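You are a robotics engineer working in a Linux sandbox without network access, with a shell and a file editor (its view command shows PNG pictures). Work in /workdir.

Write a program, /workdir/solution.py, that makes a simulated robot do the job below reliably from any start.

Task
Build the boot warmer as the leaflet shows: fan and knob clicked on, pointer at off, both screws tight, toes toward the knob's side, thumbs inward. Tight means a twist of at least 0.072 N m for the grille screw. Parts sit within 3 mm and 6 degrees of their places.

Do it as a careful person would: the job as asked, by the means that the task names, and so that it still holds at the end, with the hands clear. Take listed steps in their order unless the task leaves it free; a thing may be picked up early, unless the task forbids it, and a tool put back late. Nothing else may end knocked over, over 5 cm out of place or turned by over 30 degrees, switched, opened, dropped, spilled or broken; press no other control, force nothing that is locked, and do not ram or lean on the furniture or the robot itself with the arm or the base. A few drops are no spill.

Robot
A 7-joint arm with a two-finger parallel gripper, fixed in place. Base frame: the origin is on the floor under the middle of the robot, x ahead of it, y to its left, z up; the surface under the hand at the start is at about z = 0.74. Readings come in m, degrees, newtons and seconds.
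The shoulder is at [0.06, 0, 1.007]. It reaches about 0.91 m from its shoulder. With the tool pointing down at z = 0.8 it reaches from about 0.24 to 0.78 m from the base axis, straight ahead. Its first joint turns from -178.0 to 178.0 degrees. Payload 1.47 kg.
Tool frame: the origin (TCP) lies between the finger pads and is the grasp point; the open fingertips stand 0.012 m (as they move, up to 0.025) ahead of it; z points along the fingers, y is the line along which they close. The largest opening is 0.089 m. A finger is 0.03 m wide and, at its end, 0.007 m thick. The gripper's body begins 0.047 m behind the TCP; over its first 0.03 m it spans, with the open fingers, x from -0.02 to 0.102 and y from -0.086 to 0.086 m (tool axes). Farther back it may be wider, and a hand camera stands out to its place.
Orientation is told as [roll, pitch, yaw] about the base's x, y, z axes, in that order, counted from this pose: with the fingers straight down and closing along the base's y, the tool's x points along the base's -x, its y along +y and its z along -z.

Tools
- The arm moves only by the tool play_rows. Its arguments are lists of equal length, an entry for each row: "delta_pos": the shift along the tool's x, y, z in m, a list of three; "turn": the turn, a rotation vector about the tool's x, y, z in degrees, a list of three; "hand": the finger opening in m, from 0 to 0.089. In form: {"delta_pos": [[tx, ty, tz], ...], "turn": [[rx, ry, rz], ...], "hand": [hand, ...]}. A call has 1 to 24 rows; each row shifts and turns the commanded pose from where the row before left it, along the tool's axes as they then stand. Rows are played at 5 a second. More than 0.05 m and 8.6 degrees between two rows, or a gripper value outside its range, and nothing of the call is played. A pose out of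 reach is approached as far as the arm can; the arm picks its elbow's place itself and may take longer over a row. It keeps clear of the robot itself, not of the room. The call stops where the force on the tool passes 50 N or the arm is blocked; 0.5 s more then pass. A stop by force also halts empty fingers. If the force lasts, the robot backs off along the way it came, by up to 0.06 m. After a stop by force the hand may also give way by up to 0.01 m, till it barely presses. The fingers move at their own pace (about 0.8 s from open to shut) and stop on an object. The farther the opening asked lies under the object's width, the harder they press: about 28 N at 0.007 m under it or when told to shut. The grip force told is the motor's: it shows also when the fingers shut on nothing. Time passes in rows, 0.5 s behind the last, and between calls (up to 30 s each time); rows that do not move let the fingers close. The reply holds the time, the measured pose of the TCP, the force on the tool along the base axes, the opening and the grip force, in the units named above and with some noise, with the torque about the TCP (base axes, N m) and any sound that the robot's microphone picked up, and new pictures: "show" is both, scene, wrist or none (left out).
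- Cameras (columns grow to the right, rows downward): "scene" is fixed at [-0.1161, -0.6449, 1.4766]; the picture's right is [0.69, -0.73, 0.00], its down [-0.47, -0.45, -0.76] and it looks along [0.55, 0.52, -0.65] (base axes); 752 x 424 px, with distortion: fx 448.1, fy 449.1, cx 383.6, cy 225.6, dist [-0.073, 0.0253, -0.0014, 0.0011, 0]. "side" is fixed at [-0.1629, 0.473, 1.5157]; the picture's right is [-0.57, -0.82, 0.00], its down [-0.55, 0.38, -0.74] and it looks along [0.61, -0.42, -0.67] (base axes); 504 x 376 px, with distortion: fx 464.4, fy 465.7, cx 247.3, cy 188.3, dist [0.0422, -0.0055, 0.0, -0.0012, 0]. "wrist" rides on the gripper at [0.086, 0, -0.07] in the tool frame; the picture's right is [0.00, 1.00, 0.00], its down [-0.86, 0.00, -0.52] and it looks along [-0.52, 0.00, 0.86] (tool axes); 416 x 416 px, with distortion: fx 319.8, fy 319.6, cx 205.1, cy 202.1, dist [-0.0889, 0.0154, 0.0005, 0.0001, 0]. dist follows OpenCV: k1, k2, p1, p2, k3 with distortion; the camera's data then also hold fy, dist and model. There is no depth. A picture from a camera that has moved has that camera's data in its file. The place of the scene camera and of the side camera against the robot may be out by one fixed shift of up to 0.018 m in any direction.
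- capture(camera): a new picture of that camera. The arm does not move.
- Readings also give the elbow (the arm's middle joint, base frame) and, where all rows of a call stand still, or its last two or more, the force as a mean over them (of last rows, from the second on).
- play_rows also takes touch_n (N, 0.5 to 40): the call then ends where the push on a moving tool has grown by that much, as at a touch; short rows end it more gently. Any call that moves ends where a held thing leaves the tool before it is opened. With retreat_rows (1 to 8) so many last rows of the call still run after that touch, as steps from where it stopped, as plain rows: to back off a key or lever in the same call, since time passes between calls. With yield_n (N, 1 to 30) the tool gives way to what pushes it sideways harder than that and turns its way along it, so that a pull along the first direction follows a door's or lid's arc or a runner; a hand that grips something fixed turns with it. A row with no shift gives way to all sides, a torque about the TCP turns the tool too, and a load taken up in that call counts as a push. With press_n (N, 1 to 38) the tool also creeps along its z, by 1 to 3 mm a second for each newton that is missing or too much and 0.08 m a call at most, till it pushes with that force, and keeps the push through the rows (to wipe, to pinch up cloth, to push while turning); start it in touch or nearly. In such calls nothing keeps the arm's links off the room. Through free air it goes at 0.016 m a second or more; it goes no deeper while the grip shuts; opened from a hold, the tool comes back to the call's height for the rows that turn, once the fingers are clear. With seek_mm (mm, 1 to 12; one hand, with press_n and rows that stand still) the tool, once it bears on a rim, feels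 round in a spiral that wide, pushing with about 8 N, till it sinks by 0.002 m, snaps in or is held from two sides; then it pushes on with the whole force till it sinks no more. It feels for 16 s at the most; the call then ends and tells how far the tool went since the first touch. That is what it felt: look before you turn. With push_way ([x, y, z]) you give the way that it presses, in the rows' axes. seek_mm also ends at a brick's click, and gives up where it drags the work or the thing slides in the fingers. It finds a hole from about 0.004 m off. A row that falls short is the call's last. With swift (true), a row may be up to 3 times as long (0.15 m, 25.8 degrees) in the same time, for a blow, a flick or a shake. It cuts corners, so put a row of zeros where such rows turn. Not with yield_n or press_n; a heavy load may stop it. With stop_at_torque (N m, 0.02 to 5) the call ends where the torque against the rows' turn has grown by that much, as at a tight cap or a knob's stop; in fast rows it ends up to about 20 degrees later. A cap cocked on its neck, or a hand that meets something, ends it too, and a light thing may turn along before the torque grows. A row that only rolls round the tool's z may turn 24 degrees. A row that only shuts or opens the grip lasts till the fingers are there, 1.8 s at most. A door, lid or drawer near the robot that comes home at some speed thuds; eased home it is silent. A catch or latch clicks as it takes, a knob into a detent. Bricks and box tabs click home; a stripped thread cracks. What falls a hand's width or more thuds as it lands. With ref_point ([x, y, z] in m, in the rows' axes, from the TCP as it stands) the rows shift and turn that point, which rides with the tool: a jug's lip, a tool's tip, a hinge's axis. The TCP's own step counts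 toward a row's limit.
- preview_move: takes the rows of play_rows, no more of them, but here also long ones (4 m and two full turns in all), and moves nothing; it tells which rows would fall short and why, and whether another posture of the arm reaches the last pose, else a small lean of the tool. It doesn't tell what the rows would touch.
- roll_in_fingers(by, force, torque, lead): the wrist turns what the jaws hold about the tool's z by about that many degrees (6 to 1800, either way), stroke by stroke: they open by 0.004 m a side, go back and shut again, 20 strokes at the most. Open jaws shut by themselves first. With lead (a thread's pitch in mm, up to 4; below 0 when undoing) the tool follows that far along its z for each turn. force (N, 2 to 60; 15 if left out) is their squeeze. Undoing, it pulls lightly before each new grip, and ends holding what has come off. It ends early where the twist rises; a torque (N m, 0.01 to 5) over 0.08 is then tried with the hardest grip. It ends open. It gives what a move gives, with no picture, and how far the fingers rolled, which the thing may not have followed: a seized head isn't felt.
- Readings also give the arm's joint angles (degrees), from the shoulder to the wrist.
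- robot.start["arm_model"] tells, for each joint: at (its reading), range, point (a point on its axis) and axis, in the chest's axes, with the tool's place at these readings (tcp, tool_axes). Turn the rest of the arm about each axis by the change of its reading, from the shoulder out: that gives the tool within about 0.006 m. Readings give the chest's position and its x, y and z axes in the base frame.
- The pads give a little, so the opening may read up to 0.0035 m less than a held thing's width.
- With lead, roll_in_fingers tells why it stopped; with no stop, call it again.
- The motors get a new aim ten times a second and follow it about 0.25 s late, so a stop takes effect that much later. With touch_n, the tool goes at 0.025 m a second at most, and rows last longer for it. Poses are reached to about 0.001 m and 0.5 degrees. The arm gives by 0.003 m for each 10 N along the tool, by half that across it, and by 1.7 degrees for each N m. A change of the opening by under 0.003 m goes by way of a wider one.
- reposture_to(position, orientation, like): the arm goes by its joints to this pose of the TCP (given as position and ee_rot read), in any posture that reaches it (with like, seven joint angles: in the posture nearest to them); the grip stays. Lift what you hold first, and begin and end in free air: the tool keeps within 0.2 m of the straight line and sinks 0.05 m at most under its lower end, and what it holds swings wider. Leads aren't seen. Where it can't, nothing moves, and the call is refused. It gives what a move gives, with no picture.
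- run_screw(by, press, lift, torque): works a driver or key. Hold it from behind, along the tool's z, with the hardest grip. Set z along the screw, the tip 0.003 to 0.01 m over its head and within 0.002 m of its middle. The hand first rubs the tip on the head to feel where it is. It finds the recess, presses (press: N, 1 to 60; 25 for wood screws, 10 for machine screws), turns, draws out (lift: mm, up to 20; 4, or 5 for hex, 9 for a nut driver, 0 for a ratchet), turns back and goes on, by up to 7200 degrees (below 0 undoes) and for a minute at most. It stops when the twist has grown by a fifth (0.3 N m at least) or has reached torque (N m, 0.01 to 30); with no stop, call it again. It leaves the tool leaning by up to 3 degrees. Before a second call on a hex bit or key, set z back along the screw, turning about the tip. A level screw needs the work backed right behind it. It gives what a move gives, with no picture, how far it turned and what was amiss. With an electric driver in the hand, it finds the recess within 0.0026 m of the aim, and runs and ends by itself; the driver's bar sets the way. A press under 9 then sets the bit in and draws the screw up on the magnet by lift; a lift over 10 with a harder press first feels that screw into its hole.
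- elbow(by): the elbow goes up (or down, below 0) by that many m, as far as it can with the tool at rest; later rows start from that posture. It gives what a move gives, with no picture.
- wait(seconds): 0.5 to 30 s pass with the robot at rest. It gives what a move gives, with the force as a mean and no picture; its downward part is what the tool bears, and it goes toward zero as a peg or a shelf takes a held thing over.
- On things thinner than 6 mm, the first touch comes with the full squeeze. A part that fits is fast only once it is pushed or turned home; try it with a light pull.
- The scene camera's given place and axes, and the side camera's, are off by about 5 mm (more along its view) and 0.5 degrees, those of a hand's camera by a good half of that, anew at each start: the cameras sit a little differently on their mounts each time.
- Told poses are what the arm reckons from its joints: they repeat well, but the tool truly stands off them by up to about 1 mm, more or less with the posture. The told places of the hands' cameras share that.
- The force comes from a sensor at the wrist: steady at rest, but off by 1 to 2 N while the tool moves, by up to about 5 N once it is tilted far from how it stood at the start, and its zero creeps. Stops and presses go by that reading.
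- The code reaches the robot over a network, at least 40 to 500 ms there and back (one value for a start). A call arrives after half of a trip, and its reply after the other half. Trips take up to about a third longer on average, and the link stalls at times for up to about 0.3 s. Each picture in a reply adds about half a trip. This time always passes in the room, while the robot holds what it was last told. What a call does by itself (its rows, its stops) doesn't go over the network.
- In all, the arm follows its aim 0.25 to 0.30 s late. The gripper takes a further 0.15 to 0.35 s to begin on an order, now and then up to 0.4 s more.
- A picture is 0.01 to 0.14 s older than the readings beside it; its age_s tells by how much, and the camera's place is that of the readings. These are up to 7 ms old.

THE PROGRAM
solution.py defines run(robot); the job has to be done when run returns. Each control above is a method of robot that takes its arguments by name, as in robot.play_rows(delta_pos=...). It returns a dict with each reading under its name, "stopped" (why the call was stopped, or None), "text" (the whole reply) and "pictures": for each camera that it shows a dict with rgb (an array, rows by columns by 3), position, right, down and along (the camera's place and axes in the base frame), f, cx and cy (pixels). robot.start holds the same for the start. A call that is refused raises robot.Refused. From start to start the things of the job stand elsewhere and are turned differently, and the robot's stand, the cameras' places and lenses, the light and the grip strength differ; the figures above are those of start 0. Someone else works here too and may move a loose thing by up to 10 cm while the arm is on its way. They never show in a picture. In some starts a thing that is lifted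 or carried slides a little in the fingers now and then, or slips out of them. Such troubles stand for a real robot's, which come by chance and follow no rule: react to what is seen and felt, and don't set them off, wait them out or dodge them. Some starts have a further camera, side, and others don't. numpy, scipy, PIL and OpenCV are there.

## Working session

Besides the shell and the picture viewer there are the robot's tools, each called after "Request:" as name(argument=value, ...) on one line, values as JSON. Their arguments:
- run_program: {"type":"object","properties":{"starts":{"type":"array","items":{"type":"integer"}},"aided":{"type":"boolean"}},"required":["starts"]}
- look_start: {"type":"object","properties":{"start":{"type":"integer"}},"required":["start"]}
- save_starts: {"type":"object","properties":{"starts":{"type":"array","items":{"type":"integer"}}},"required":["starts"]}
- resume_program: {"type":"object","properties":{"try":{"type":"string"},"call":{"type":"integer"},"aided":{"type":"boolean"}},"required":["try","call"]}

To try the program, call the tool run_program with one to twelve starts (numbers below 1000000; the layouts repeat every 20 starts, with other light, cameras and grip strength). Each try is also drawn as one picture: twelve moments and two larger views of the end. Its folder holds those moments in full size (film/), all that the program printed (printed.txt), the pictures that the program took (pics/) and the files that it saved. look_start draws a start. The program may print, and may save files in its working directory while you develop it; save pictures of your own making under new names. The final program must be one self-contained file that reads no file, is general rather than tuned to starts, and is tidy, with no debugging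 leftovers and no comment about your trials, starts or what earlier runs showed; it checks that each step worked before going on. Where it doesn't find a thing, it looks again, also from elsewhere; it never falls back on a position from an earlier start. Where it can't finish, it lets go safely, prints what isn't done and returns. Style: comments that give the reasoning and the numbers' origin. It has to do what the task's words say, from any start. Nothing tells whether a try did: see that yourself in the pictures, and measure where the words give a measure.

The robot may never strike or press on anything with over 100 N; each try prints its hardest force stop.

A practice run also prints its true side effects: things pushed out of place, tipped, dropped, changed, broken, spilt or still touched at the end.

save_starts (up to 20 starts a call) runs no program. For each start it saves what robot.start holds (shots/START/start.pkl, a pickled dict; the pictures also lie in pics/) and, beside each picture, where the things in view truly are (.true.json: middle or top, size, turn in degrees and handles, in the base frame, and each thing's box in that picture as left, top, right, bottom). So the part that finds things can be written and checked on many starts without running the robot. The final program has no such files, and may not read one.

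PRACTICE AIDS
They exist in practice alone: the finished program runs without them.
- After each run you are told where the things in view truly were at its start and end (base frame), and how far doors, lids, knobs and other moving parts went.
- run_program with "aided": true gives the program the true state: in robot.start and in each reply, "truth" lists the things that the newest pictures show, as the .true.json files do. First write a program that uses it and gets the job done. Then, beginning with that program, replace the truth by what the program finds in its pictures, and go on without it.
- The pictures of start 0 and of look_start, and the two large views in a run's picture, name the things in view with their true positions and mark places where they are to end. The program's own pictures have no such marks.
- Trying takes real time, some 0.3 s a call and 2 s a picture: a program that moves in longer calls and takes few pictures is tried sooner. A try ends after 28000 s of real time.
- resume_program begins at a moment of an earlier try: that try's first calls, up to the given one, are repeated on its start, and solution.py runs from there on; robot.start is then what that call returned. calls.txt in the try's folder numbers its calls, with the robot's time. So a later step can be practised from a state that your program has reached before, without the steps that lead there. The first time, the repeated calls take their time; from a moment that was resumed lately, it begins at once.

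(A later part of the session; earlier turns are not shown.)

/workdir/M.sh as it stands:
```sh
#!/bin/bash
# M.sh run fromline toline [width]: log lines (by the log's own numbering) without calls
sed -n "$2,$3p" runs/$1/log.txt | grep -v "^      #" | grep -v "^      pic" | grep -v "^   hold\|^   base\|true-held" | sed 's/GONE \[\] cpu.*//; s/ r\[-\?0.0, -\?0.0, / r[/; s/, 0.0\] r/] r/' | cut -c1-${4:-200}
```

Request:
run_program(starts=[25,26,29,30], aided=true)

```text
start 25: the program ran to its end; ended at 3194 s after 1284 calls; force stops 0; side effects: bd screw0 on the floor; picture: runs/037_start25/film.png
truly, at the start (base frame, m): filter pad middle [0.569, -0.297, 0.748], turned 1.0 degrees; fan grille middle [0.461, -0.312, 0.752], turned -96.0 degrees; scent pod middle [0.331, -0.253, 0.758], turned -24.0 degrees; boot tube middle [0.658, 0.135, 0.795], turned -40.0 degrees; drip collar middle [0.452, 0.121, 0.746], turned -102.0 degrees; boot nozzle middle [0.672, -0.101, 0.77], turned -166.0 degrees; glove tube middle [0.545, 0.126, 0.772], turned 55.0 degrees; glove nozzle middle [0.548, -0.639, 0.775], turned -38.0 degrees; scent pod middle [0.342, 0.057, 0.758], turned -60.0 degrees; boot tube middle [0.435, 0.38, 0.795], turned 176.0 degrees; drip collar middle [0.419, 0.247, 0.746], turned 67.0 degrees; boot nozzle middle [0.503, 0.229, 0.77], turned 180.0 degrees; glove tube middle [0.315, 0.154, 0.772], turned 29.0 degrees; glove nozzle middle [0.586, -0.494, 0.775], turned -24.0 degrees; fan wheel middle [0.342, -0.506, 0.752], turned 29.0 degrees; grille screw middle [0.621, -0.382, 0.75], turned -36.0 degrees
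truly, at the end (base frame, m): filter pad middle [0.569, -0.297, 0.748], turned 1.0 degrees; fan grille middle [0.46, -0.315, 0.752], turned -94.0 degrees; scent pod middle [0.331, -0.253, 0.758], turned -24.0 degrees; boot tube middle [0.658, 0.135, 0.795], turned -40.0 degrees; drip collar middle [0.452, 0.121, 0.746], turned -102.0 degrees; boot nozzle middle [0.672, -0.101, 0.77], turned -166.0 degrees; glove tube middle [0.545, 0.126, 0.772], turned 55.0 degrees; glove nozzle middle [0.548, -0.639, 0.775], turned -38.0 degrees; scent pod middle [0.342, 0.057, 0.758], turned -60.0 degrees; boot tube middle [0.435, 0.38, 0.795], turned 176.0 degrees; drip collar middle [0.419, 0.247, 0.746], turned 67.0 degrees; boot nozzle middle [0.503, 0.229, 0.77], turned 180.0 degrees; glove tube middle [0.315, 0.154, 0.772], turned 29.0 degrees; glove nozzle middle [0.586, -0.494, 0.775], turned -24.0 degrees; fan wheel middle [0.342, -0.506, 0.752], turned 29.0 degrees; grille screw middle [0.488, -0.266, 0.743], turned 83.0 degrees
1245 FAILED 0
3193 FAILED 1

start 26: the program ran to its end; ended at 2721 s after 1229 calls; force stops 0; side effects: bd screw1 on the floor; picture: runs/037_start26/film.png
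truly, at the start (base frame, m): filter pad middle [0.332, -0.613, 0.748], turned -144.0 degrees; fan grille middle [0.562, -0.414, 0.752], turned -105.0 degrees; scent pod middle [0.309, -0.124, 0.758], turned -67.0 degrees; boot tube middle [0.452, 0.275, 0.795], turned -81.0 degrees; drip collar middle [0.312, 0.064, 0.746], turned 30.0 degrees; boot nozzle middle [0.662, -0.09, 0.77], turned 179.0 degrees; glove tube middle [0.531, 0.247, 0.772], turned 94.0 degrees; glove nozzle middle [0.505, -0.548, 0.775], turned -174.0 degrees; scent pod middle [0.292, 0.227, 0.758], turned 109.0 degrees; boot tube middle [0.43, 0.068, 0.795], turned 85.0 degrees; drip collar middle [0.604, 0.107, 0.746], turned 98.0 degrees; boot nozzle middle [0.392, 0.192, 0.77], turned -107.0 degrees; glove tube middle [0.645, -0.004, 0.772], turned 67.0 degrees; glove nozzle middle [0.601, -0.527, 0.775], turned -57.0 degrees; fan wheel middle [0.498, -0.325, 0.752], turned 8.0 degrees; grille screw middle [0.309, -0.318, 0.75], turned -177.0 degrees
truly, at the end (base frame, m): filter pad middle [0.332, -0.613, 0.748], turned -144.0 degrees; fan grille middle [0.562, -0.414, 0.752], turned -105.0 degrees; scent pod middle [0.309, -0.124, 0.758], turned -67.0 degrees; boot tube middle [0.452, 0.275, 0.795], turned -81.0 degrees; drip collar middle [0.312, 0.064, 0.746], turned 30.0 degrees; boot nozzle middle [0.662, -0.09, 0.77], turned 179.0 degrees; glove tube middle [0.531, 0.247, 0.772], turned 94.0 degrees; glove nozzle middle [0.505, -0.548, 0.775], turned -174.0 degrees; scent pod middle [0.292, 0.227, 0.758], turned 109.0 degrees; boot tube middle [0.43, 0.068, 0.795], turned 85.0 degrees; drip collar middle [0.604, 0.107, 0.746], turned 98.0 degrees; boot nozzle middle [0.392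, 0.192, 0.77], turned -107.0 degrees; glove tube middle [0.645, -0.004, 0.772], turned 67.0 degrees; glove nozzle middle [0.601, -0.527, 0.775], turned -57.0 degrees; fan wheel middle [0.498, -0.325, 0.752], turned 7.0 degrees; timer knob middle [0.415, -0.574, 0.75], turned -116.0 degrees
800 FAILED 0
2720 FAILED 1

start 29: the program ran to its end; ended at 3008 s after 1305 calls; force stops 0; side effects: none; picture: runs/037_start29/film.png
truly, at the start (base frame, m): filter pad middle [0.436, -0.279, 0.748], turned -100.0 degrees; fan grille middle [0.602, -0.26, 0.752], turned 68.0 degrees; scent pod middle [0.665, 0.053, 0.758], turned -47.0 degrees; boot tube middle [0.565, 0.169, 0.795], turned -28.0 degrees; drip collar middle [0.367, 0.133, 0.746], turned 31.0 degrees; boot nozzle middle [0.417, 0.405, 0.77], turned 16.0 degrees; glove tube middle [0.496, 0.125, 0.772], turned -149.0 degrees; glove nozzle middle [0.506, -0.468, 0.775], turned 103.0 degrees; scent pod middle [0.407, 0.261, 0.758], turned -45.0 degrees; boot tube middle [0.532, 0.266, 0.795], turned 18.0 degrees; drip collar middle [0.317, 0.26, 0.746], turned 152.0 degrees; boot nozzle middle [0.689, 0.285, 0.77], turned -119.0 degrees; glove tube middle [0.47, 0.252, 0.772], turned 16.0 degrees; glove nozzle middle [0.657, -0.431, 0.775], turned 44.0 degrees; fan wheel middle [0.33, -0.249, 0.752], turned -90.0 degrees; grille screw middle [0.49, -0.354, 0.75], turned -39.0 degrees
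truly, at the end (base frame, m): filter pad middle [0.436, -0.279, 0.748], turned -100.0 degrees; fan grille middle [0.602, -0.26, 0.752], turned 68.0 degrees; scent pod middle [0.665, 0.053, 0.758], turned -47.0 degrees; boot tube middle [0.565, 0.169, 0.795], turned -28.0 degrees; drip collar middle [0.367, 0.133, 0.746], turned 31.0 degrees; boot nozzle middle [0.417, 0.405, 0.77], turned 16.0 degrees; glove tube middle [0.496, 0.125, 0.772], turned -149.0 degrees; glove nozzle middle [0.506, -0.468, 0.775], turned 103.0 degrees; scent pod middle [0.407, 0.261, 0.758], turned -45.0 degrees; boot tube middle [0.532, 0.266, 0.795], turned 18.0 degrees; drip collar middle [0.317, 0.26, 0.746], turned 152.0 degrees; boot nozzle middle [0.689, 0.285, 0.77], turned -119.0 degrees; glove tube middle [0.47, 0.252, 0.772], turned 16.0 degrees; glove nozzle middle [0.657, -0.431, 0.775], turned 44.0 degrees; fan wheel middle [0.33, -0.249, 0.752], turned -90.0 degrees; grille screw middle [0.267, -0.387, 0.743], turned 7.0 degrees
1364 FAILED 0
3008 FAILED 1

start 30: the program ran to its end; ended at 1116 s after 733 calls; force stops 0; side effects: none; picture: runs/037_start30/film.png
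truly, at the start (base frame, m): filter pad middle [0.666, 0.29, 0.748], turned 76.0 degrees; fan grille middle [0.61, 0.191, 0.752], turned -146.0 degrees; scent pod middle [0.317, 0.183, 0.758], turned 138.0 degrees; boot tube middle [0.366, 0.606, 0.795], turned 8.0 degrees; drip collar middle [0.275, 0.622, 0.746], turned 129.0 degrees; boot nozzle middle [0.248, 0.508, 0.77], turned -23.0 degrees; glove tube middle [0.219, 0.38, 0.772], turned 157.0 degrees; glove nozzle middle [0.734, 0.017, 0.775], turned 65.0 degrees; scent pod middle [0.135, 0.488, 0.758], turned 96.0 degrees; boot tube middle [0.38, 0.678, 0.795], turned -34.0 degrees; drip collar middle [0.184, 0.705, 0.746], turned 168.0 degrees; boot nozzle middle [0.046, 0.545, 0.77], turned -33.0 degrees; glove tube middle [0.458, 0.681, 0.772], turned -27.0 degrees; glove nozzle middle [0.775, 0.17, 0.775], turned -145.0 degrees; fan wheel middle [0.52, 0.005, 0.752], turned 11.0 degrees; grille screw middle [0.527, 0.17, 0.75], turned -109.0 degrees
truly, at the end (base frame, m): filter pad middle [0.666, 0.29, 0.748], turned 76.0 degrees; fan grille middle [0.61, 0.191, 0.752], turned -146.0 degrees; scent pod middle [0.317, 0.183, 0.758], turned 138.0 degrees; boot tube middle [0.366, 0.606, 0.795], turned 8.0 degrees; drip collar middle [0.275, 0.622, 0.746], turned 129.0 degrees; boot nozzle middle [0.248, 0.508, 0.77], turned -23.0 degrees; glove tube middle [0.219, 0.38, 0.772], turned 157.0 degrees; glove nozzle middle [0.734, 0.017, 0.775], turned 65.0 degrees; scent pod middle [0.135, 0.488, 0.758], turned 96.0 degrees; boot tube middle [0.38, 0.678, 0.795], turned -34.0 degrees; drip collar middle [0.184, 0.705, 0.746], turned 168.0 degrees; boot nozzle middle [0.046, 0.545, 0.77], turned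 -33.0 degrees; glove tube middle [0.458, 0.681, 0.772], turned -27.0 degrees; glove nozzle middle [0.775, 0.17, 0.775], turned -145.0 degrees; fan wheel middle [0.52, 0.005, 0.752], turned 11.0 degrees; timer knob middle [0.651, -0.063, 0.75], turned -11.0 degrees
562 FAILED 0
1115 FAILED 1
```

```bash
cd /workdir; for r in 25 29; do ./M.sh 037_start$r 57 900 185 | grep -v "review\|recover\|clear_way\|stand_up\|REFUSED" | head -62; echo; done
```

```text
[71] ==== call 54 _cycle ['screw']
[71] take screw (619.0,-381.1,740.0;0.0) cost 0.5 w 9 gap 6.0 tilt 0 skew 0.0 tips [0.0, 0.0, 13.5] short 0
   DROPPED screw
[111 #70] >>> setback: the screw slipped out of the fingers
[111] look_around
   sightings screw p21-23 ['0.37 [475, -157, 805]', '0.35 [478, -156, 805]'] cpu 3
   examine screw p24-26 0.39 [468, -155, 799] lean 83 down [0.16, -0.98, -0.12] TRUE ([1, 0, -1], 81) cpu 7
[158] shift
[158] drag
   examine screw p27-29 0.67 [484, -158, 805] lean 180 down [0.0, -0.0, 1.0] TRUE ([0, 1, 0], 180) cpu 8
[198] take screw (483.7,-157.6,815.0;-156.0) cost 16.2 w 5 gap 6.0 tilt 25 skew 0 tips [-0.0, -8.2, 10.3] short 3 lean 180>90 endtilt 65
[236] look_around
   sightings screw p31-33 ['0.66 [483, -158, 805]', '0.49 [483, -158, 805]'] cpu 4
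   examine screw p34-36 0.70 [484, -158, 805] lean 180 down [0.0, -0.0, 1.0] TRUE ([0, 1, 0], 180) cpu 7
[276 #141] >>> setback: the screw was not where it had been
[285] take screw (483.6,-157.5,815.0;-147.6) cost 17.7 w 5 gap 6.0 tilt 25 skew 0 tips [-0.0, -8.2, 10.3] short 3 lean 180>90 endtilt 65
[322] look_around
   sightings screw p38-40 ['0.66 [484, -158, 805]', '0.50 [485, -159, 805]'] cpu 4
   examine screw p41-43 0.67 [484, -157, 805] lean 180 down [0.0, -0.0, 1.0] TRUE ([0, 0, 0], 180) cpu 6
[362 #169] >>> setback: the screw was not where it had been
[369] take screw (483.7,-157.5,815.0;175.5) cost 16.2 w 5 gap 6.0 tilt 25 skew 0 tips [0.0, -8.2, 10.3] short 3 lean 180>90 endtilt 65
[406] look_around
   sightings screw p46-48 ['0.63 [484, -158, 805]', '0.46 [483, -158, 805]'] cpu 3
   examine screw p49-51 0.68 [483, -158, 805] lean 180 down [0.0, -0.0, 1.0] TRUE ([1, 1, 0], 180) cpu 8
[448 #199] >>> setback: the screw was not where it had been
[457] take screw (483.5,-157.6,815.0;-156.0) cost 16.9 w 5 gap 6.0 tilt 25 skew 0 tips [0.0, 8.2, 10.3] short 3 lean 180>90 endtilt 65
[506] set_down
   examine screw p56-58 0.44 [341, -391, 744] lean 83 down [-0.45, -0.88, -0.12] TRUE ([1, 0, -1], 81) cpu 6
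[541] shift
[541] drag
   examine screw p59-61 0.41 [340, -390, 744] lean 83 down [-0.98, 0.16, -0.12] TRUE ([1, 1, -1], 81) cpu 5
[609] shift
[609] drag
   examine screw p62-64 0.47 [337, -384, 744] lean 83 down [-0.16, -0.98, -0.12] TRUE ([1, 0, -1], 81) cpu 7
[658] shift
[658] drag
   examine screw p65-67 0.46 [333, -378, 744] lean 83 down [-0.45, 0.88, -0.12] TRUE ([1, 0, -1], 81) cpu 6
[710] shift
[710] drag
   examine screw p68-70 0.48 [323, -373, 744] lean 83 down [-0.45, 0.88, -0.12] TRUE ([1, 0, -1], 81) cpu 5
[778] shift
[778] drag
   examine screw p71-73 0.47 [313, -372, 744] lean 83 down [0.98, 0.16, -0.12] TRUE ([1, 0, -1], 81) cpu 6
[844 #338] >>> setback: no way was found to fit the screw
   examine screw p74-76 0.47 [313, -372, 744] lean 83 down [0.16, -0.98, -0.12] TRUE ([1, 0, -1], 81) cpu 7
[880] shift
[880] drag
   examine screw p77-79 0.49 [305, -373, 744] lean 83 down [-0.7, 0.7, -0.12] TRUE ([0, 0, -1], 81) cpu 6
[921] shift
[921] drag
   examine screw p80-82 0.54 [294, -374, 744] lean 83 down [-0.98, 0.16, -0.12] TRUE ([1, 0, -1], 81) cpu 7
[969] shift
[969] drag
   examine screw p83-85 0.55 [283, -375, 744] lean 83 down [-0.98, 0.16, -0.12] TRUE ([1, 0, -1], 81) cpu 6
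[1021] shift
[1021] drag
   examine screw p86-88 0.54 [275, -375, 744] lean 83 down [-0.98, 0.16, -0.12] TRUE ([0, 0, -1], 81) cpu 9
[1074] shift
[1074] drag
   examine screw p89-91 0.00 [267, -381, 741] lean 94 down [-0.95, 0.3, 0.07] TRUE None cpu 2
[1130] look_around
   sightings screw p92-94 ['0.00 [433, -438, 757]', '0.00 [432, -399, 757]'] cpu 1

[64] ==== call 54 _cycle ['screw']
[64] take screw (516.4,-310.0,740.0;0.0) cost 0.5 w 9 gap 6.0 tilt 0 skew 0.0 tips [0.0, 0.0, 13.5] short 0
   DROPPED screw
[96 #70] >>> setback: the screw slipped out of the fingers
[96] look_around
   sightings screw p21-23 ['0.50 [491, -112, 799]', '0.41 [492, -111, 804]'] cpu 3
   examine screw p24-26 0.47 [492, -113, 799] lean 83 down [-0.45, 0.88, -0.12] TRUE None cpu 5
[140] shift
[140] drag
   examine screw p27-29 0.46 [492, -124, 799] lean 83 down [-0.88, 0.45, -0.12] TRUE None cpu 6
[201] shift
[201] drag
   examine screw p30-32 0.69 [507, -119, 805] lean 180 down [0.0, 0.0, 1.0] TRUE None cpu 6
[264] take screw (506.7,-119.3,815.0;-143.7) cost 16.2 w 5 gap 6.0 tilt 25 skew 0 tips [0.0, -8.2, 10.3] short 3 lean 180>90 endtilt 65
[302] look_around
   sightings screw p34-36 ['0.63 [267, 99, 747]', '0.60 [507, -119, 805]'] cpu 3
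   examine screw p37-39 0.00 [266, 100, 747] lean 107 down [0.57, -0.77, 0.29] TRUE None cpu 1
   examine screw p40-42 0.00 [269, 130, 749] lean 128 down [-0.78, -0.12, 0.62] TRUE None cpu 1
   examine screw p43-45 0.72 [507, -119, 805] lean 180 down [0.0, -0.0, 1.0] TRUE None cpu 8
[384 #188] >>> setback: the screw was not where it had been
[393] take screw (506.7,-119.3,815.0;-168.0) cost 16.2 w 5 gap 6.0 tilt 25 skew 0 tips [-0.0, -8.2, 10.3] short 3 lean 180>90 endtilt 65
[431] look_around
   sightings screw p48-50 ['0.63 [269, 140, 749]', '0.62 [506, -119, 805]'] cpu 3
   examine screw p51-53 0.00 [269, 142, 749] lean 128 down [-0.78, -0.12, 0.62] TRUE None cpu 2
   examine screw p54-56 0.70 [507, -119, 805] lean 180 down [0.0, -0.0, 1.0] TRUE None cpu 8
[491 #231] >>> setback: the screw was not where it had been
[500] take screw (506.6,-119.4,815.0;180.0) cost 17.7 w 5 gap 6.0 tilt 25 skew 0 tips [0.0, -8.2, 10.3] short 3 lean 180>90 endtilt 65
[538] look_around
   sightings screw p59-61 ['0.66 [507, -119, 805]', '0.50 [268, 43, 749]'] cpu 3
   examine screw p62-64 0.00 [268, 45, 749] lean 128 down [-0.78, -0.12, 0.62] TRUE None cpu 1
   examine screw p65-67 0.71 [507, -119, 805] lean 180 down [0.0, -0.0, 1.0] TRUE None cpu 8
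[595 #272] >>> setback: the screw was not where it had been
[604] take screw (506.7,-119.5,815.0;180.0) cost 16.9 w 5 gap 6.0 tilt 25 skew 0 tips [0.0, 8.2, 10.3] short 3 lean 180>90 endtilt 65
[652] set_down
   examine screw p72-74 0.45 [341, -391, 744] lean 83 down [-0.98, 0.16, -0.12] TRUE None cpu 6
[686] shift
[686] drag
   examine screw p75-77 0.46 [341, -393, 744] lean 83 down [-0.45, 0.88, -0.12] TRUE None cpu 5
[733] shift
[733] drag
   examine screw p78-80 0.44 [340, -396, 744] lean 83 down [-0.7, -0.7, -0.12] TRUE None cpu 5
[796] shift
[796] drag
   examine screw p81-83 0.00 [340, -396, 744] lean 83 down [-0.7, -0.7, -0.12] TRUE None cpu 0
[841] look_around
   sightings screw p84-86 ['0.52 [375, -455, 744]', '0.50 [375, -454, 748]'] cpu 2
   examine screw p87-89 0.49 [376, -455, 744] lean 83 down [-0.98, 0.16, -0.12] TRUE None cpu 5
[880] shift
[880] drag
   examine screw p90-92 0.47 [376, -455, 744] lean 83 down [-0.98, 0.16, -0.12] TRUE None cpu 6
[931] shift
[931] drag
   examine screw p93-95 0.49 [376, -455, 744] lean 83 down [-0.98, 0.16, -0.12] TRUE None cpu 8
[982 #434] >>> setback: no way was found to fit the screw
   examine screw p96-98 0.49 [376, -455, 744] lean 83 down [-0.98, 0.16, -0.12] TRUE None cpu 7
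[1019] shift
[1019] drag
   examine screw p99-101 0.46 [375, -455, 744] lean 83 down [-0.16, 0.98, -0.12] TRUE None cpu 6
[1066] shift
[1066] drag
   examine screw p102-104 0.47 [375, -455, 744] lean 83 down [-0.16, 0.98, -0.12] TRUE None cpu 8
[1120] shift
```

```bash
cd /workdir && for r in 26 30; do ./M.sh 037_start$r 57 2900 165 | grep -v "review\|recover\|clear_way\|stand_up\|REFUSED\|look_every" | head -75; echo; done
```

```text
[85] ==== call 54 _cycle ['screw']
[85] take screw (309.8,-317.5,740.0;0.0) cost 0.5 w 9 gap 6.0 tilt 0 skew 0.0 tips [0.0, 0.0, 13.5] short 0
   DROPPED screw
[126 #70] >>> setback: the screw slipped out of the fingers
[126] look_around
   sightings screw p21-23 ['0.59 [267, 38, 748]', '0.48 [267, 93, 747]'] cpu 3
   examine screw p24-26 0.00 [267, 38, 748] lean 49 down [0.72, -0.24, -0.66] TRUE None cpu 0
   examine screw p27-29 0.00 [265, 93, 747] lean 107 down [0.57, -0.77, 0.29] TRUE None cpu 1
   examine screw p30-32 0.46 [507, -193, 799] lean 83 down [-0.98, 0.16, -0.12] TRUE ([-1, 0, -1], 81) cpu 7
[229] shift
[229] drag
   examine screw p33-35 0.46 [511, -186, 799] lean 83 down [0.88, 0.45, -0.12] TRUE ([0, 0, -1], 81) cpu 9
[277] shift
[277] drag
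   examine screw p36-38 0.00 [516, -184, 799] lean 83 down [0.88, 0.45, -0.12] TRUE ([0, 43, -38], 81) cpu 1
[349] look_around
   sightings screw p39-41 ['0.27 [276, -197, 749]', '0.09 [275, -190, 756]'] cpu 2
   sightings screw p42-55 ['0.56 [765, 95, 750]', '0.54 [759, 99, 766]'] cpu 4
   examine screw p56-58 0.00 [765, 95, 750] lean 22 down [0.34, -0.15, -0.93] TRUE None cpu 0
   sightings screw p59-72 ['0.00 [435, -487, 757]', '0.00 [434, -449, 757]'] cpu 2
[517 #271] >>> setback: no screw was found
   sightings screw p73-85 ['0.00 [432, -490, 757]', '0.00 [432, -450, 757]'] cpu 4
[571 #312] >>> setback: no screw was found
   sightings screw p86-99 ['0.58 [756, 97, 758]', '0.55 [761, 94, 747]'] cpu 3
   examine screw p100-102 0.04 [757, 98, 758] lean 22 down [0.34, -0.15, -0.93] TRUE None cpu 1
[658 #368] >>> setback: no screw was found
   sightings screw p103-116 ['0.30 [425, -203, 766]', '0.12 [478, -229, 805]'] cpu 3
   examine screw p117-119 0.15 [422, -210, 776] lean 174 down [-0.04, -0.09, 1.0] TRUE None cpu 2
[744 #425] >>> setback: no screw was found
   sightings screw p120-132 ['0.23 [462, -248, 803]', '0.20 [461, -248, 799]'] cpu 6
[800 #467] >>> setback: no screw was found
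[800 #467] >>> FAILED 0
[800 #467] >>> FAILED 0
[800] ==== call 467 _cycle ['screw']
[800] take screw (406.2,-386.2,740.0;0.0) cost 0.5 w 9 gap 6.0 tilt 0 skew 0.0 tips [0.0, 0.0, 13.5] short 0
   DROPPED screw
[833 #483] >>> setback: the screw slipped out of the fingers
[833] look_around
   sightings screw p136-138 ['0.43 [471, -306, 750]', '0.39 [474, -305, 747]'] cpu 4
   examine screw p139-141 0.52 [473, -306, 744] lean 83 down [0.45, 0.88, -0.12] TRUE ([0, 0, -1], 81) cpu 7
[888] shift
[888] drag
   examine screw p142-144 0.67 [460, -311, 750] lean 180 down [0.0, -0.0, 1.0] TRUE ([-1, 0, 0], 180) cpu 6
[957] take screw (459.6,-310.7,760.0;-156.0) cost 16.9 w 5 gap 6.0 tilt 25 skew 0 tips [8.2, 0.0, 10.3] short 3 lean 180>90 endtilt 65
[1008] set_down
   examine screw p149-151 0.44 [347, -382, 744] lean 83 down [-0.98, 0.16, -0.12] TRUE ([-1, 0, -1], 81) cpu 7
[1056] shift
[1056] drag
   examine screw p152-154 0.43 [347, -384, 744] lean 83 down [0.45, -0.88, -0.12] TRUE ([-1, 0, -1], 81) cpu 7
[1112] shift
[1112] drag
   examine screw p155-157 0.44 [346, -386, 744] lean 83 down [-0.98, -0.16, -0.12] TRUE ([0, 0, -1], 81) cpu 5
[1182] shift
[1182] drag
   examine screw p158-160 0.44 [346, -386, 744] lean 83 down [-0.7, -0.7, -0.12] TRUE ([0, 0, -1], 81) cpu 5
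[1234] shift
[1234] drag
   examine screw p161-163 0.45 [346, -386, 744] lean 83 down [-0.98, 0.16, -0.12] TRUE ([-1, 0, -1], 81) cpu 5
[1286 #645] >>> setback: no way was found to fit the screw
   examine screw p164-166 0.44 [346, -386, 744] lean 83 down [-0.88, -0.45, -0.12] TRUE ([-1, 0, -1], 81) cpu 6
[1323] shift
[1323] drag
   examine screw p167-169 0.40 [346, -387, 744] lean 83 down [-0.88, -0.45, -0.12] TRUE ([-1, 1, -1], 81) cpu 10
[1393] shift
[1393] drag
   examine screw p170-172 0.45 [345, -387, 744] lean 83 down [-0.7, -0.7, -0.12] TRUE ([0, 1, -1], 81) cpu 9
[1464] shift
[1464] drag
   examine screw p173-175 0.45 [345, -386, 744] lean 83 down [-0.7, -0.7, -0.12] TRUE ([0, 0, -1], 81) cpu 8
[1524] shift
[1524] drag
   examine screw p176-178 0.43 [346, -386, 744] lean 83 down [-0.16, -0.98, -0.12] TRUE ([-1, 0, -1], 81) cpu 10
[1582] shift
[1582] drag
   examine screw p179-181 0.42 [345, -386, 744] lean 83 down [-0.98, 0.16, -0.12] TRUE ([0, 0, -1], 81) cpu 8

[83] ==== call 54 _cycle ['screw']
[83] take screw (525.5,170.6,740.0;0.0) cost 0.5 w 9 gap 6.0 tilt 0 skew 0.0 tips [0.0, 0.0, 13.5] short 0
   DROPPED screw
[124 #70] >>> setback: the screw slipped out of the fingers
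[124] look_around
   sightings screw p21-23 ['0.35 [143, 299, 744]', '0.33 [146, 298, 744]'] cpu 3
   examine screw p24-26 0.02 [146, 298, 744] lean 83 down [-0.98, -0.16, -0.12] TRUE None cpu 1
   sightings screw p27-38 ['0.49 [576, 740, 747]', '0.49 [579, 743, 744]'] cpu 6
   examine screw  0.00 [576, 740, 747] lean 107 down [0.57, -0.77, 0.29] TRUE None cpu 0
   sightings screw p39-52 ['0.13 [572, 738, 756]', '0.00 [616, 65, 757]'] cpu 6
[280 #176] >>> setback: no screw was found
   sightings screw p53-65 ['0.37 [476, 642, 758]', '0.31 [480, 647, 756]'] cpu 4
   examine screw p66-68 0.00 [476, 642, 758] lean 22 down [0.34, -0.15, -0.93] TRUE None cpu 0
[364 #228] >>> setback: no screw was found
   sightings screw p69-80 ['0.49 [580, 744, 744]', '0.49 [580, 744, 744]'] cpu 5
   examine screw  0.00 [580, 744, 744] lean 83 down [-0.98, 0.16, -0.12] TRUE None cpu 0
[423 #268] >>> setback: no screw was found
   sightings screw p81-94 ['0.26 [565, 732, 766]', '0.25 [568, 734, 758]'] cpu 5
[479 #312] >>> setback: no screw was found
   sightings screw p95-107 ['0.35 [485, 651, 760]', '0.30 [475, 641, 756]'] cpu 3
   examine screw p108-110 0.00 [485, 651, 760] lean 83 down [-0.98, 0.16, -0.12] TRUE None cpu 0
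[562 #365] >>> setback: no screw was found
[562 #365] >>> FAILED 0
[562 #365] >>> FAILED 0
[564] ==== call 366 _cycle ['screw']
[564] take screw (648.0,28.8,740.0;0.0) cost 0.5 w 9 gap 6.0 tilt 0 skew 0.0 tips [0.0, 0.0, 13.5] short 0
   DROPPED screw
[595 #383] >>> setback: the screw slipped out of the fingers
[595] look_around
   sightings screw p114-116 ['0.62 [240, 209, 748]', '0.56 [239, 208, 747]'] cpu 3
   examine screw p117-119 0.00 [238, 208, 748] lean 49 down [0.72, -0.24, -0.66] TRUE None cpu 1
   examine screw p120-122 0.00 [183, 261, 747] lean 107 down [0.57, -0.77, 0.29] TRUE None cpu 1
   examine screw p123-125 0.02 [208, 238, 747] lean 146 down [-0.24, 0.5, 0.83] TRUE None cpu 1
   examine screw p126-128 0.12 [304, 371, 796] lean 78 down [0.11, -0.97, -0.21] TRUE None cpu 2
   sightings screw p129-140 ['0.54 [579, 743, 744]', '0.45 [576, 742, 750]'] cpu 7
   examine screw  0.00 [579, 743, 744] lean 83 down [-0.98, 0.16, -0.12] TRUE None cpu 0
   sightings screw p141-154 ['0.25 [567, 734, 760]', '0.25 [582, 747, 750]'] cpu 7
[827 #528] >>> setback: no screw was found
   sightings screw p155-167 ['0.32 [477, 644, 760]', '0.26 [485, 652, 756]'] cpu 5
   examine screw p168-170 0.00 [477, 644, 760] lean 83 down [-0.98, 0.16, -0.12] TRUE None cpu 0
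[912 #580] >>> setback: no screw was found
   sightings screw p171-182 ['0.50 [573, 737, 750]', '0.48 [578, 742, 744]'] cpu 6
   examine screw  0.00 [573, 737, 750] lean 151 down [-0.31, 0.37, 0.87] TRUE None cpu 0
[971 #620] >>> setback: no screw was found
   sightings screw p183-196 ['0.45 [540, 702, 744]', '0.43 [534, 699, 760]'] cpu 6
   examine screw p197-197 0.00 [540, 702, 744] lean 83 down [-0.98, 0.16, -0.12] TRUE None cpu 0
[1036 #668] >>> setback: no screw was found
   sightings screw p198-210 ['0.36 [487, 650, 750]', '0.34 [478, 645, 758]'] cpu 5
   examine screw p211-213 0.00 [487, 650, 750] lean 22 down [0.34, -0.15, -0.93] TRUE None cpu 0
[1115 #721] >>> setback: no screw was found
[1115 #721] >>> FAILED 1
[1115 #721] >>> FAILED 1
```

```bash
cd /workdir; ls; wc -l src/*.py; ls runs | tail -5
```

```text
C.sh
L.sh
M.sh
__pycache__
bcal.py
build.py
camlib.py
cstat.py
devlib.py
devtail.py
drvlib.py
ed.py
lib.py
m1.py
m2.py
m3.py
m4.py
mfit.py
mont.py
ov.py
pics
res.py
runs
shots
sl.sh
solution.py
src
start0
t1.py
t10.py
t11.py
t2.py
t3.py
t4.py
t5.py
t6.py
t7.py
t8.py
t9.py
v
x_drop.py
x_drv.py
x_log.py
x_res.py
x_screw.py
   163 src/a_geom.py
    56 src/b0_hand.py
   317 src/c_edges.py
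   137 src/d_parts.py
   425 src/e_find.py
   159 src/f_arm.py
   318 src/g_plan.py
    31 src/h_steps.py
   365 src/i_handling.py
   439 src/j_job.py
  2410 total
036_start30
037_start25
037_start26
037_start29
037_start30
```

```bash
cd /workdir; cat src/i_handling.py
```

```text
# ---------------------------------------------------------------- looking, carrying, taking and setting down

class Setback(Exception):
    """A step did not go as it should, and may be tried again."""


def view_of(point, yaw, distance, tilt=0.0):
    """The tool pose from which the hand camera, standing toward yaw, has a point in the middle of its picture."""
    axes = tool_axes(yaw, tilt)
    return pose(point - axes @ carry(CAMERA, distance * UP), axes)


def overview(facing, widths=(50, 50)):
    """Two fans of views over the bench: straight down on its near half, slanted on its far half.

    The hand stays over 1.02 m, which is above everything on the bench, and short of the wall.
    """
    near, far = (np.linspace(-width, width, 1 + round(2 * width / step)) for width, step in zip(widths, (25, 20)))
    views = []
    for turns, radius, height, tilt in [(near[::-1], 0.44, 1.13, 31), (far, 0.56, 1.15, 51)]:
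        for turn in facing + turns:
            axes = tool_axes(turn, tilt)
            views.append(pose([*(SHOULDER + radius * spin(turn)[:3, 0])[:2], height] - axes @ CAMERA[:3, 3], axes))
    return views


class Handling:
    """What the robot does with any thing on the bench. held is the thing in the hand, and hold its pose in the tool frame."""

    def __init__(self, robot):
        self.robot, self.arm = robot, Arm(robot)
        # A picture with nothing in it to measure can make the arithmetic fail; that counts as a setback too.
        self.setbacks = (Setback, robot.Refused, ValueError, IndexError, cv2.error)
        self.bench = self.planner = None
        self.held = self.hold = self.first_sight = None
        self.doubted = None  # the thing that was last reached for
        self.visited = []  # where this step has looked closely for missing things
        self.held_opening = 0.0
        self.handled = set()  # the kinds of which one has been in the hand
        self.survey_turns = itertools.cycle((10, -8, 3))
        self.homes = {}  # where the things stood that are not parts, and must stand again

    # -- looking

    def views(self, poses):
        """Pictures from those of some poses in free air that the arm can take."""
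        pictures = []
        for tool in poses:
            joints = self.arm.chain.solve(tool)
            if joints is not None and self.arm.swing(tool, joints):
                pictures.append(self.arm.look())
        return pictures

    def turn_over(self, base, height, turns):
        """Pictures with the tool upright over the base's middle, turned by its last joint alone."""
        spot = base[:3, 3] + height * UP
        return self.views([pose(spot, tool_axes(azimuth(spot) + turn)) for turn in turns])

    def rise_to_survey(self):
        """Lifts the empty hand above the leaflet, which is 0.26 m tall, and opens it."""
        if self.planner:
            self.rise()
            facing = azimuth(self.arm.tool[:3, 3])
            self.travel(pose(SHOULDER + 0.42 * spin(facing)[:3, 0] + 0.05 * UP, tool_axes(facing)))
        else:
            self.arm.move(raised(self.arm.aim, max(0, 1.05 - self.arm.aim[2, 3])))
        self.arm.grip(WIDE_OPEN)

    def survey(self):
        """Finds the base, the hand camera's true place, the leaflet and the loose things."""
        self.rise_to_survey()
        rough, match = sight_base([Picture(self.robot.start["pictures"]["scene"])])
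        if match < 0.6:
            rough, match = sight_base(self.views(overview(10, (100, 100))))
        facing = azimuth(rough[:3, 3])
        wide = self.views(overview(facing))
        base, _ = find_base(wide)
        high = self.turn_over(base, 0.2, (0, -120, 120))
        base, share = find_base(high) if len(high) == 3 else (base, 0)
        if share < 0.1:
            raise Setback("the base was not found")
        self.arm.mount, base = calibrate([high, self.turn_over(base, 0.095, (120, 0, -120))], wide, base)
        self.arm.move(raised(self.arm.aim, 0.06))
        for picture in wide:
            picture.frame = picture.told @ self.arm.mount
        self.bench = Bench(base, find_leaflet(wide, base)[0], wide + high)
        self.planner = Planner(self.arm.chain, self.bench)
        self.bench.search(wide + high, LOOSE_KINDS)
        if self.bench.missing():
            self.look_everywhere(self.bench.missing())

    def look_everywhere(self, kinds):
        """Looks over the whole bench again, wider and each time from other places."""
        self.rise_to_survey()
        self.track_down(kinds, self.views(overview(azimuth(self.bench.base.frame[:3, 3]) + next(self.survey_turns), (62, 70))))

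    def track_down(self, kinds, pictures):
        """Takes a close look at the likeliest places where some pictures suggest a missing thing, new places first."""
        def visits(thing, spots):
            return sum(np.linalg.norm(thing.middle - spot) < 0.015 + thing.kind.shape.radius for spot in spots)

        for kind in [kind for kind in self.bench.missing() if kind in kinds]:
            found, visited = [thing for thing in self.bench.sightings(kind, pictures)[0] if thing.score > 0.3], []
            for thing in sorted(found, key=lambda thing: 0.1 * visits(thing, self.visited) - thing.score):
                if kind in self.bench.missing() and len(visited) < 4 and not visits(thing, visited):
                    visited.append(thing.middle)
                    self.bench.things.append(thing)
                    self.inspect(thing)
            self.visited += visited

    def inspect(self, thing):
        """Finds how a thing lies, from close by and from three sides. If it is not there, it is forgotten."""
        distances = (0.14 + 1.8 * thing.kind.shape.radius) * np.array([1, 1.25, 1.6])
        self.bench.examine(thing, list(self.side_views(thing.middle, distances, (0, 15, -10), [thing])))
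        if thing.score < (0.35 if thing.kind is SCREW else 0.45):
            self.bench.things.remove(thing)

    def look_again(self, thing):
        self.inspect(thing)
        if thing not in self.bench.things:
            self.look_around(thing.middle, [thing.kind])

    def side_views(self, point, distances, slants, but=()):
        """Pictures of a point from one side after another, if possible with nothing in between but some things.

        The fingers lean by the first of the slants that can be had; far out they have to point away from the robot.
        """
        self.rise()
        self.arm.grip(WIDE_OPEN)
        for turn in (0, 100, -100):
            space, screens = Space(self.bench.all()), Space(self.bench.all(but))
            views = [view_of(point, azimuth(point) + turn * share, distance, tilt) for distance in distances
                     for share, tilt in [(1, slant) for slant in slants] + [(0.5, 55), (0.25, 55), (0.6, 31), (0.1, 60)]]
            views.sort(key=lambda view: screens.room(np.linspace(carry(view, CAMERA[:3, 3]), point + 5 * MM * UP, 40)) < 0)
            view = next((view for view in views if self.planner.reach_cost([view], space) < np.inf
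                         and self.planner.has_room(space, view, None, WIDE_OPEN, None, 0.02)), None)
            if view is not None:
                self.travel(view)
                self.go(view)
                yield self.arm.look()

    def look_around(self, point, kinds):
        """Looks for missing things near a point, and if they are not there, everywhere."""
        pictures = list(self.side_views(np.r_[point[:2], TABLE], (0.34, 0.42), (15, 0)))
        kinds = kinds + [thing.kind for picture in pictures for thing in self.bench.review(picture)]
        self.track_down(kinds, pictures)
        if set(kinds) & set(self.bench.missing()):
            self.look_everywhere(kinds)

    def review(self, target=None):
        """Takes a picture and checks the bench against it. What has been moved is looked for at once."""
        gone = self.bench.review(self.arm.look(), target)
        for thing in gone:
            if thing.kind in self.bench.missing():
                self.look_around(thing.middle, [other.kind for other in gone])
        if gone:
            raise Setback(f"the {gone[0].kind.name} was not where it had been")

    # -- moving

    def load(self):
        return None if self.held is None else carry(self.hold, self.held.kind.shape.skin)

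    def grips(self):
        """The fingers are asked to shut well under the thing's width, so they close in when it is lost."""
        return self.arm.opening > self.held_opening - max(2.5 * MM, 0.15 * min(self.held_opening, 0.035))

    def check_grip(self):
        if self.held and not self.grips():
            raise Setback(f"the {self.held.kind.name} slipped out of the fingers")

    def go(self, tool, touch=None, stride=0.04):
        """A straight move that has to arrive."""
        arrived = self.arm.move(tool, touch, stride, rest=1)
        self.check_grip()
        if not arrived:
            raise Setback(f"a move fell short ({self.arm.reply['stopped']})")

    def rise(self, extra=0.0):
        """Takes the hand straight up from among the parts."""
        above = next(self.planner.aloft(self.arm.aim, self.arm.opening, self.load(), self.arm.joints, extra), None)
        goal = above[0] if above else raised(self.arm.aim, max(0.03, TABLE + 0.22 - self.arm.aim[2, 3]))
        if gap_between(self.arm.aim, goal)[0] > 2 * MM:
            self.arm.move(goal)
            self.check_grip()

    def travel(self, goal):
        """Goes up and over to a pose from which the way to a goal is straight and free.

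        The robot makes its own check of such a way; where it refuses, higher ways are tried.
        """
        for extra in (0, 0.06, 0.13, 0.2):
            self.rise(extra)
            for stops in itertools.islice(self.planner.routes(self.arm.joints, goal, self.arm.opening, self.load(), extra), 4):
                before = self.arm.tool
                arrived = all(self.arm.swing(*stop) for stop in stops)
                self.check_grip()
                if arrived:
                    return
                if gap_between(before, self.arm.tool)[0] > MM:
                    break
        raise Setback("no free way was found")

    # -- taking and setting down

    def take(self, way):
        """Looks at a thing from afar and from close by, takes it and lifts it off the bench."""
        thing, grasp = way.thing, way.grasp

        def tool():
            return raised(grasp.tool(turned(thing, way.skew)), grasp.feel)

        self.doubted = thing
        self.planner.tried.append(tool())
        self.rise()
        self.arm.grip(grasp.opening)
        self.travel(backed(tool(), LOOK))
        for close in (False, True):
            planned = thing.frame
            if close:
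                self.go(backed(tool(), LOOK))
            self.review(thing if close else None)
            space = Space(self.bench.all(but=[thing]))
            if gap_between(planned, thing.frame)[1] > 20 or space.hand_room(tool(), grasp.opening) < 0.3 * MM:
                raise Setback(f"the {thing.kind.name} needs another grasp")
        self.go(backed(tool(), 0.04))
        touched = not self.arm.move(tool(), touch=4, rest=1)
        if gap_between(self.arm.tool, tool())[0] > 3 * MM:
            raise Setback(f"the fingers met something on their way to the {thing.kind.name}")
        if touched or grasp.feel and not self.arm.move(raised(tool(), -grasp.feel - 2 * MM), touch=1.5, stride=MM):
            self.arm.move(raised(self.arm.tool, 0.6 * MM))
        self.arm.grip(grasp.width - SQUEEZE)
        if not -4.5 * MM < self.arm.opening - grasp.width < 2.5 * MM + 0.6 * MM * abs(way.skew):
            self.arm.grip(grasp.opening)
            raise Setback(f"the fingers did not close on the {thing.kind.name} as they should")
        # The pads centre the thing between them and turn it square; along them it stays where it stood.
        off = carry(inverse(self.arm.tool), tool()[:3, 3] - grasp.feel * UP) * [1, 0, 1]
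        self.held, self.hold, self.held_opening = thing, shifted(grasp.hold, off), self.arm.opening
        self.bench.things.remove(thing)
        self.handled.add(thing.kind)
        self.trace(self.arm.look())
        self.go(raised(tool(), 0.03), stride=0.015)

    def trace(self, picture):
        """Notes how the held thing looks, so that a slide between the pads will show."""
        self.first_sight = Tracing(picture, self.held.kind.shape, picture.tool @ self.hold, self.bench.shapes()), self.hold

    def check_hold(self, picture):
        """Follows a thing that has slid between the pads, down by its weight or up where it was pushed, and tilted in doing so."""
        tool, (tracing, gripped) = picture.tool, self.first_sight
        if len(tracing.points) < 20:  # it was hidden when it was gripped
            return self.trace(picture)
        closing, pads = tool[:3, 1], (tip_depth(self.held_opening) - 8 * MM) * UP
        up = unit(UP - closing * closing[2])
        freedom = np.array([[*up, 0, 0, 0], [*np.cross(tool[:3, :3] @ pads, closing), *closing]])

        def merit(frame):
            # Edges behind the thing can pass for its own, so the farther it would have tilted, the less that is believed.
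            return tracing.agreement(picture, frame) / (1 + (gap_between(tool, frame)[1] / 14) ** 2)

        now = max(tool, tool @ self.hold @ inverse(gripped), key=merit)
        starts = [now]
        if merit(now) < 0.45:
            starts += sorted((nudged(tool, np.array([slide * MM, np.radians(tilt)]) @ freedom)
                              for slide in np.arange(-12, 5, 1.5) for tilt in range(-10, 11, 2)), key=merit)[-3:]
        best = max((fit(tracing, start, [picture], freedom, (3, 2, 2))[0] for start in starts), key=merit)
        # A screw's edges are partly reflections, which move by themselves, so it takes more to believe them.
        if merit(best) > max((1.7 if self.held.kind is SCREW else 1.15) * merit(now) + 0.03, 0.25):
            self.hold = inverse(tool) @ best @ gripped
        elif merit(now) > 0.25:
            self.hold = inverse(tool) @ now @ gripped

    def let_go(self, gap):
        """Opens the hand where it is; the thing is taken to stay where it was held."""
        thing = self.held
        thing.frame = self.arm.tool @ self.hold
        self.held = None
        self.bench.things.append(thing)
        self.arm.settle()
        self.arm.grip(self.held_opening + 2 * gap)
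        return thing

    def set_down(self, goal):
        """Brings the held thing to a pose on the bench, by touch, and leaves it there."""
        self.travel(raised(goal @ inverse(self.hold), 0.02))
        self.check_hold(self.arm.look())
        self.go(raised(goal @ inverse(self.hold), 0.02))
        self.arm.move(raised(self.arm.aim, -0.026), touch=2, stride=3 * MM)
        self.check_grip()
        thing = self.let_go(4 * MM)
        thing.frame = goal
        self.rise()

    def free_spots(self, thing):
        return self.planner.free_spots(thing, [Thing(kind, frame) for kind, frame in self.homes.items()])

    def shift(self, thing, onward=None):
        """Takes a thing to a free spot in easy reach."""
        way = self.planner.to_bench(thing, self.free_spots(thing), onward)
        if way.grasp:
            self.take(way)
            self.set_down(way.goal)
        else:
            self.drag(thing)
        if thing.fallen or not way.grasp:
            self.look_again(thing)

    def drag(self, thing):
        """Where the fingers cannot get round a thing, they press lightly on its top and draw it away."""
        tools = self.planner.to_drag(thing)
        self.doubted = thing
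        if not tools:
            raise Setback(f"no way was found to take the {thing.kind.name}")
        self.rise()
        self.arm.grip(0)
        self.travel(raised(tools[0], 0.015))
        self.go(raised(tools[0], 0.015))
        self.arm.move(raised(tools[0], -6 * MM), touch=2, stride=2 * MM)
        self.arm.play([pose((inverse(tools[0]) @ tools[1])[:3, 3] / 8)] * 8, press=3)
        self.arm.aim = self.arm.tool
        self.go(raised(self.arm.aim, 0.02))

    def stand_up(self, thing):
        """A step toward having a fallen thing on its foot. It may first need a place and a turn that suit the arm."""
        spots = self.free_spots(thing)
        way = self.planner.to_upright(thing, spots[:2])
        if way.grasp:
            self.take(way)
            self.set_down(way.goal)
            self.look_again(thing)
        elif not self.clear_way(lambda ignore: self.planner.to_bench(thing, spots[:1], ignore=ignore).grasp, [thing.frame]):
            self.shift(thing, lambda stand_in: self.planner.to_upright(stand_in, [stand_in.middle], [thing]).cost)

    def clear_way(self, works, near):
        """Moves a loose part aside without which a step could be planned. Tells whether there was one."""
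        loose = [thing for thing in self.bench.things if not thing.fitted and thing.kind not in (BLOCK, DRIVER)]
        blockers = [thing for thing in loose if 0.005 < min(apart(thing.frame, frame) for frame in near) < 0.25]
        if not blockers or works([]) or not works(blockers):
            return False
        for thing in sorted(blockers, key=lambda thing: -min(apart(thing.frame, frame) for frame in near)):
            if works(rest := [other for other in blockers if other is not thing]):
                blockers = rest
        for thing in blockers:
            self.shift(thing)
        return bool(blockers)

    def recover(self):
        """After a setback: puts back what is still held and looks closely at it, or looks for what has fallen."""
        if self.held and self.grips():
            try:
                self.go(raised(self.arm.aim, 0.02))
                self.set_down(self.held.frame)
            except self.setbacks as setback:
                print(f"setback: {setback}")
        if self.held:
            kind, where = self.held.kind, carry(self.arm.tool @ self.hold, self.held.kind.shape.middle)
            if self.grips():
                self.arm.move(raised(self.arm.aim, TABLE - self.arm.aim[2, 3]), touch=2)
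                self.bench.things.remove(self.let_go(4 * MM))
            self.held = None
            self.look_around(where, [kind])
        elif self.doubted in self.bench.things and not self.doubted.fitted:
            self.look_again(self.doubted)
        self.doubted = None
        self.rise()
```

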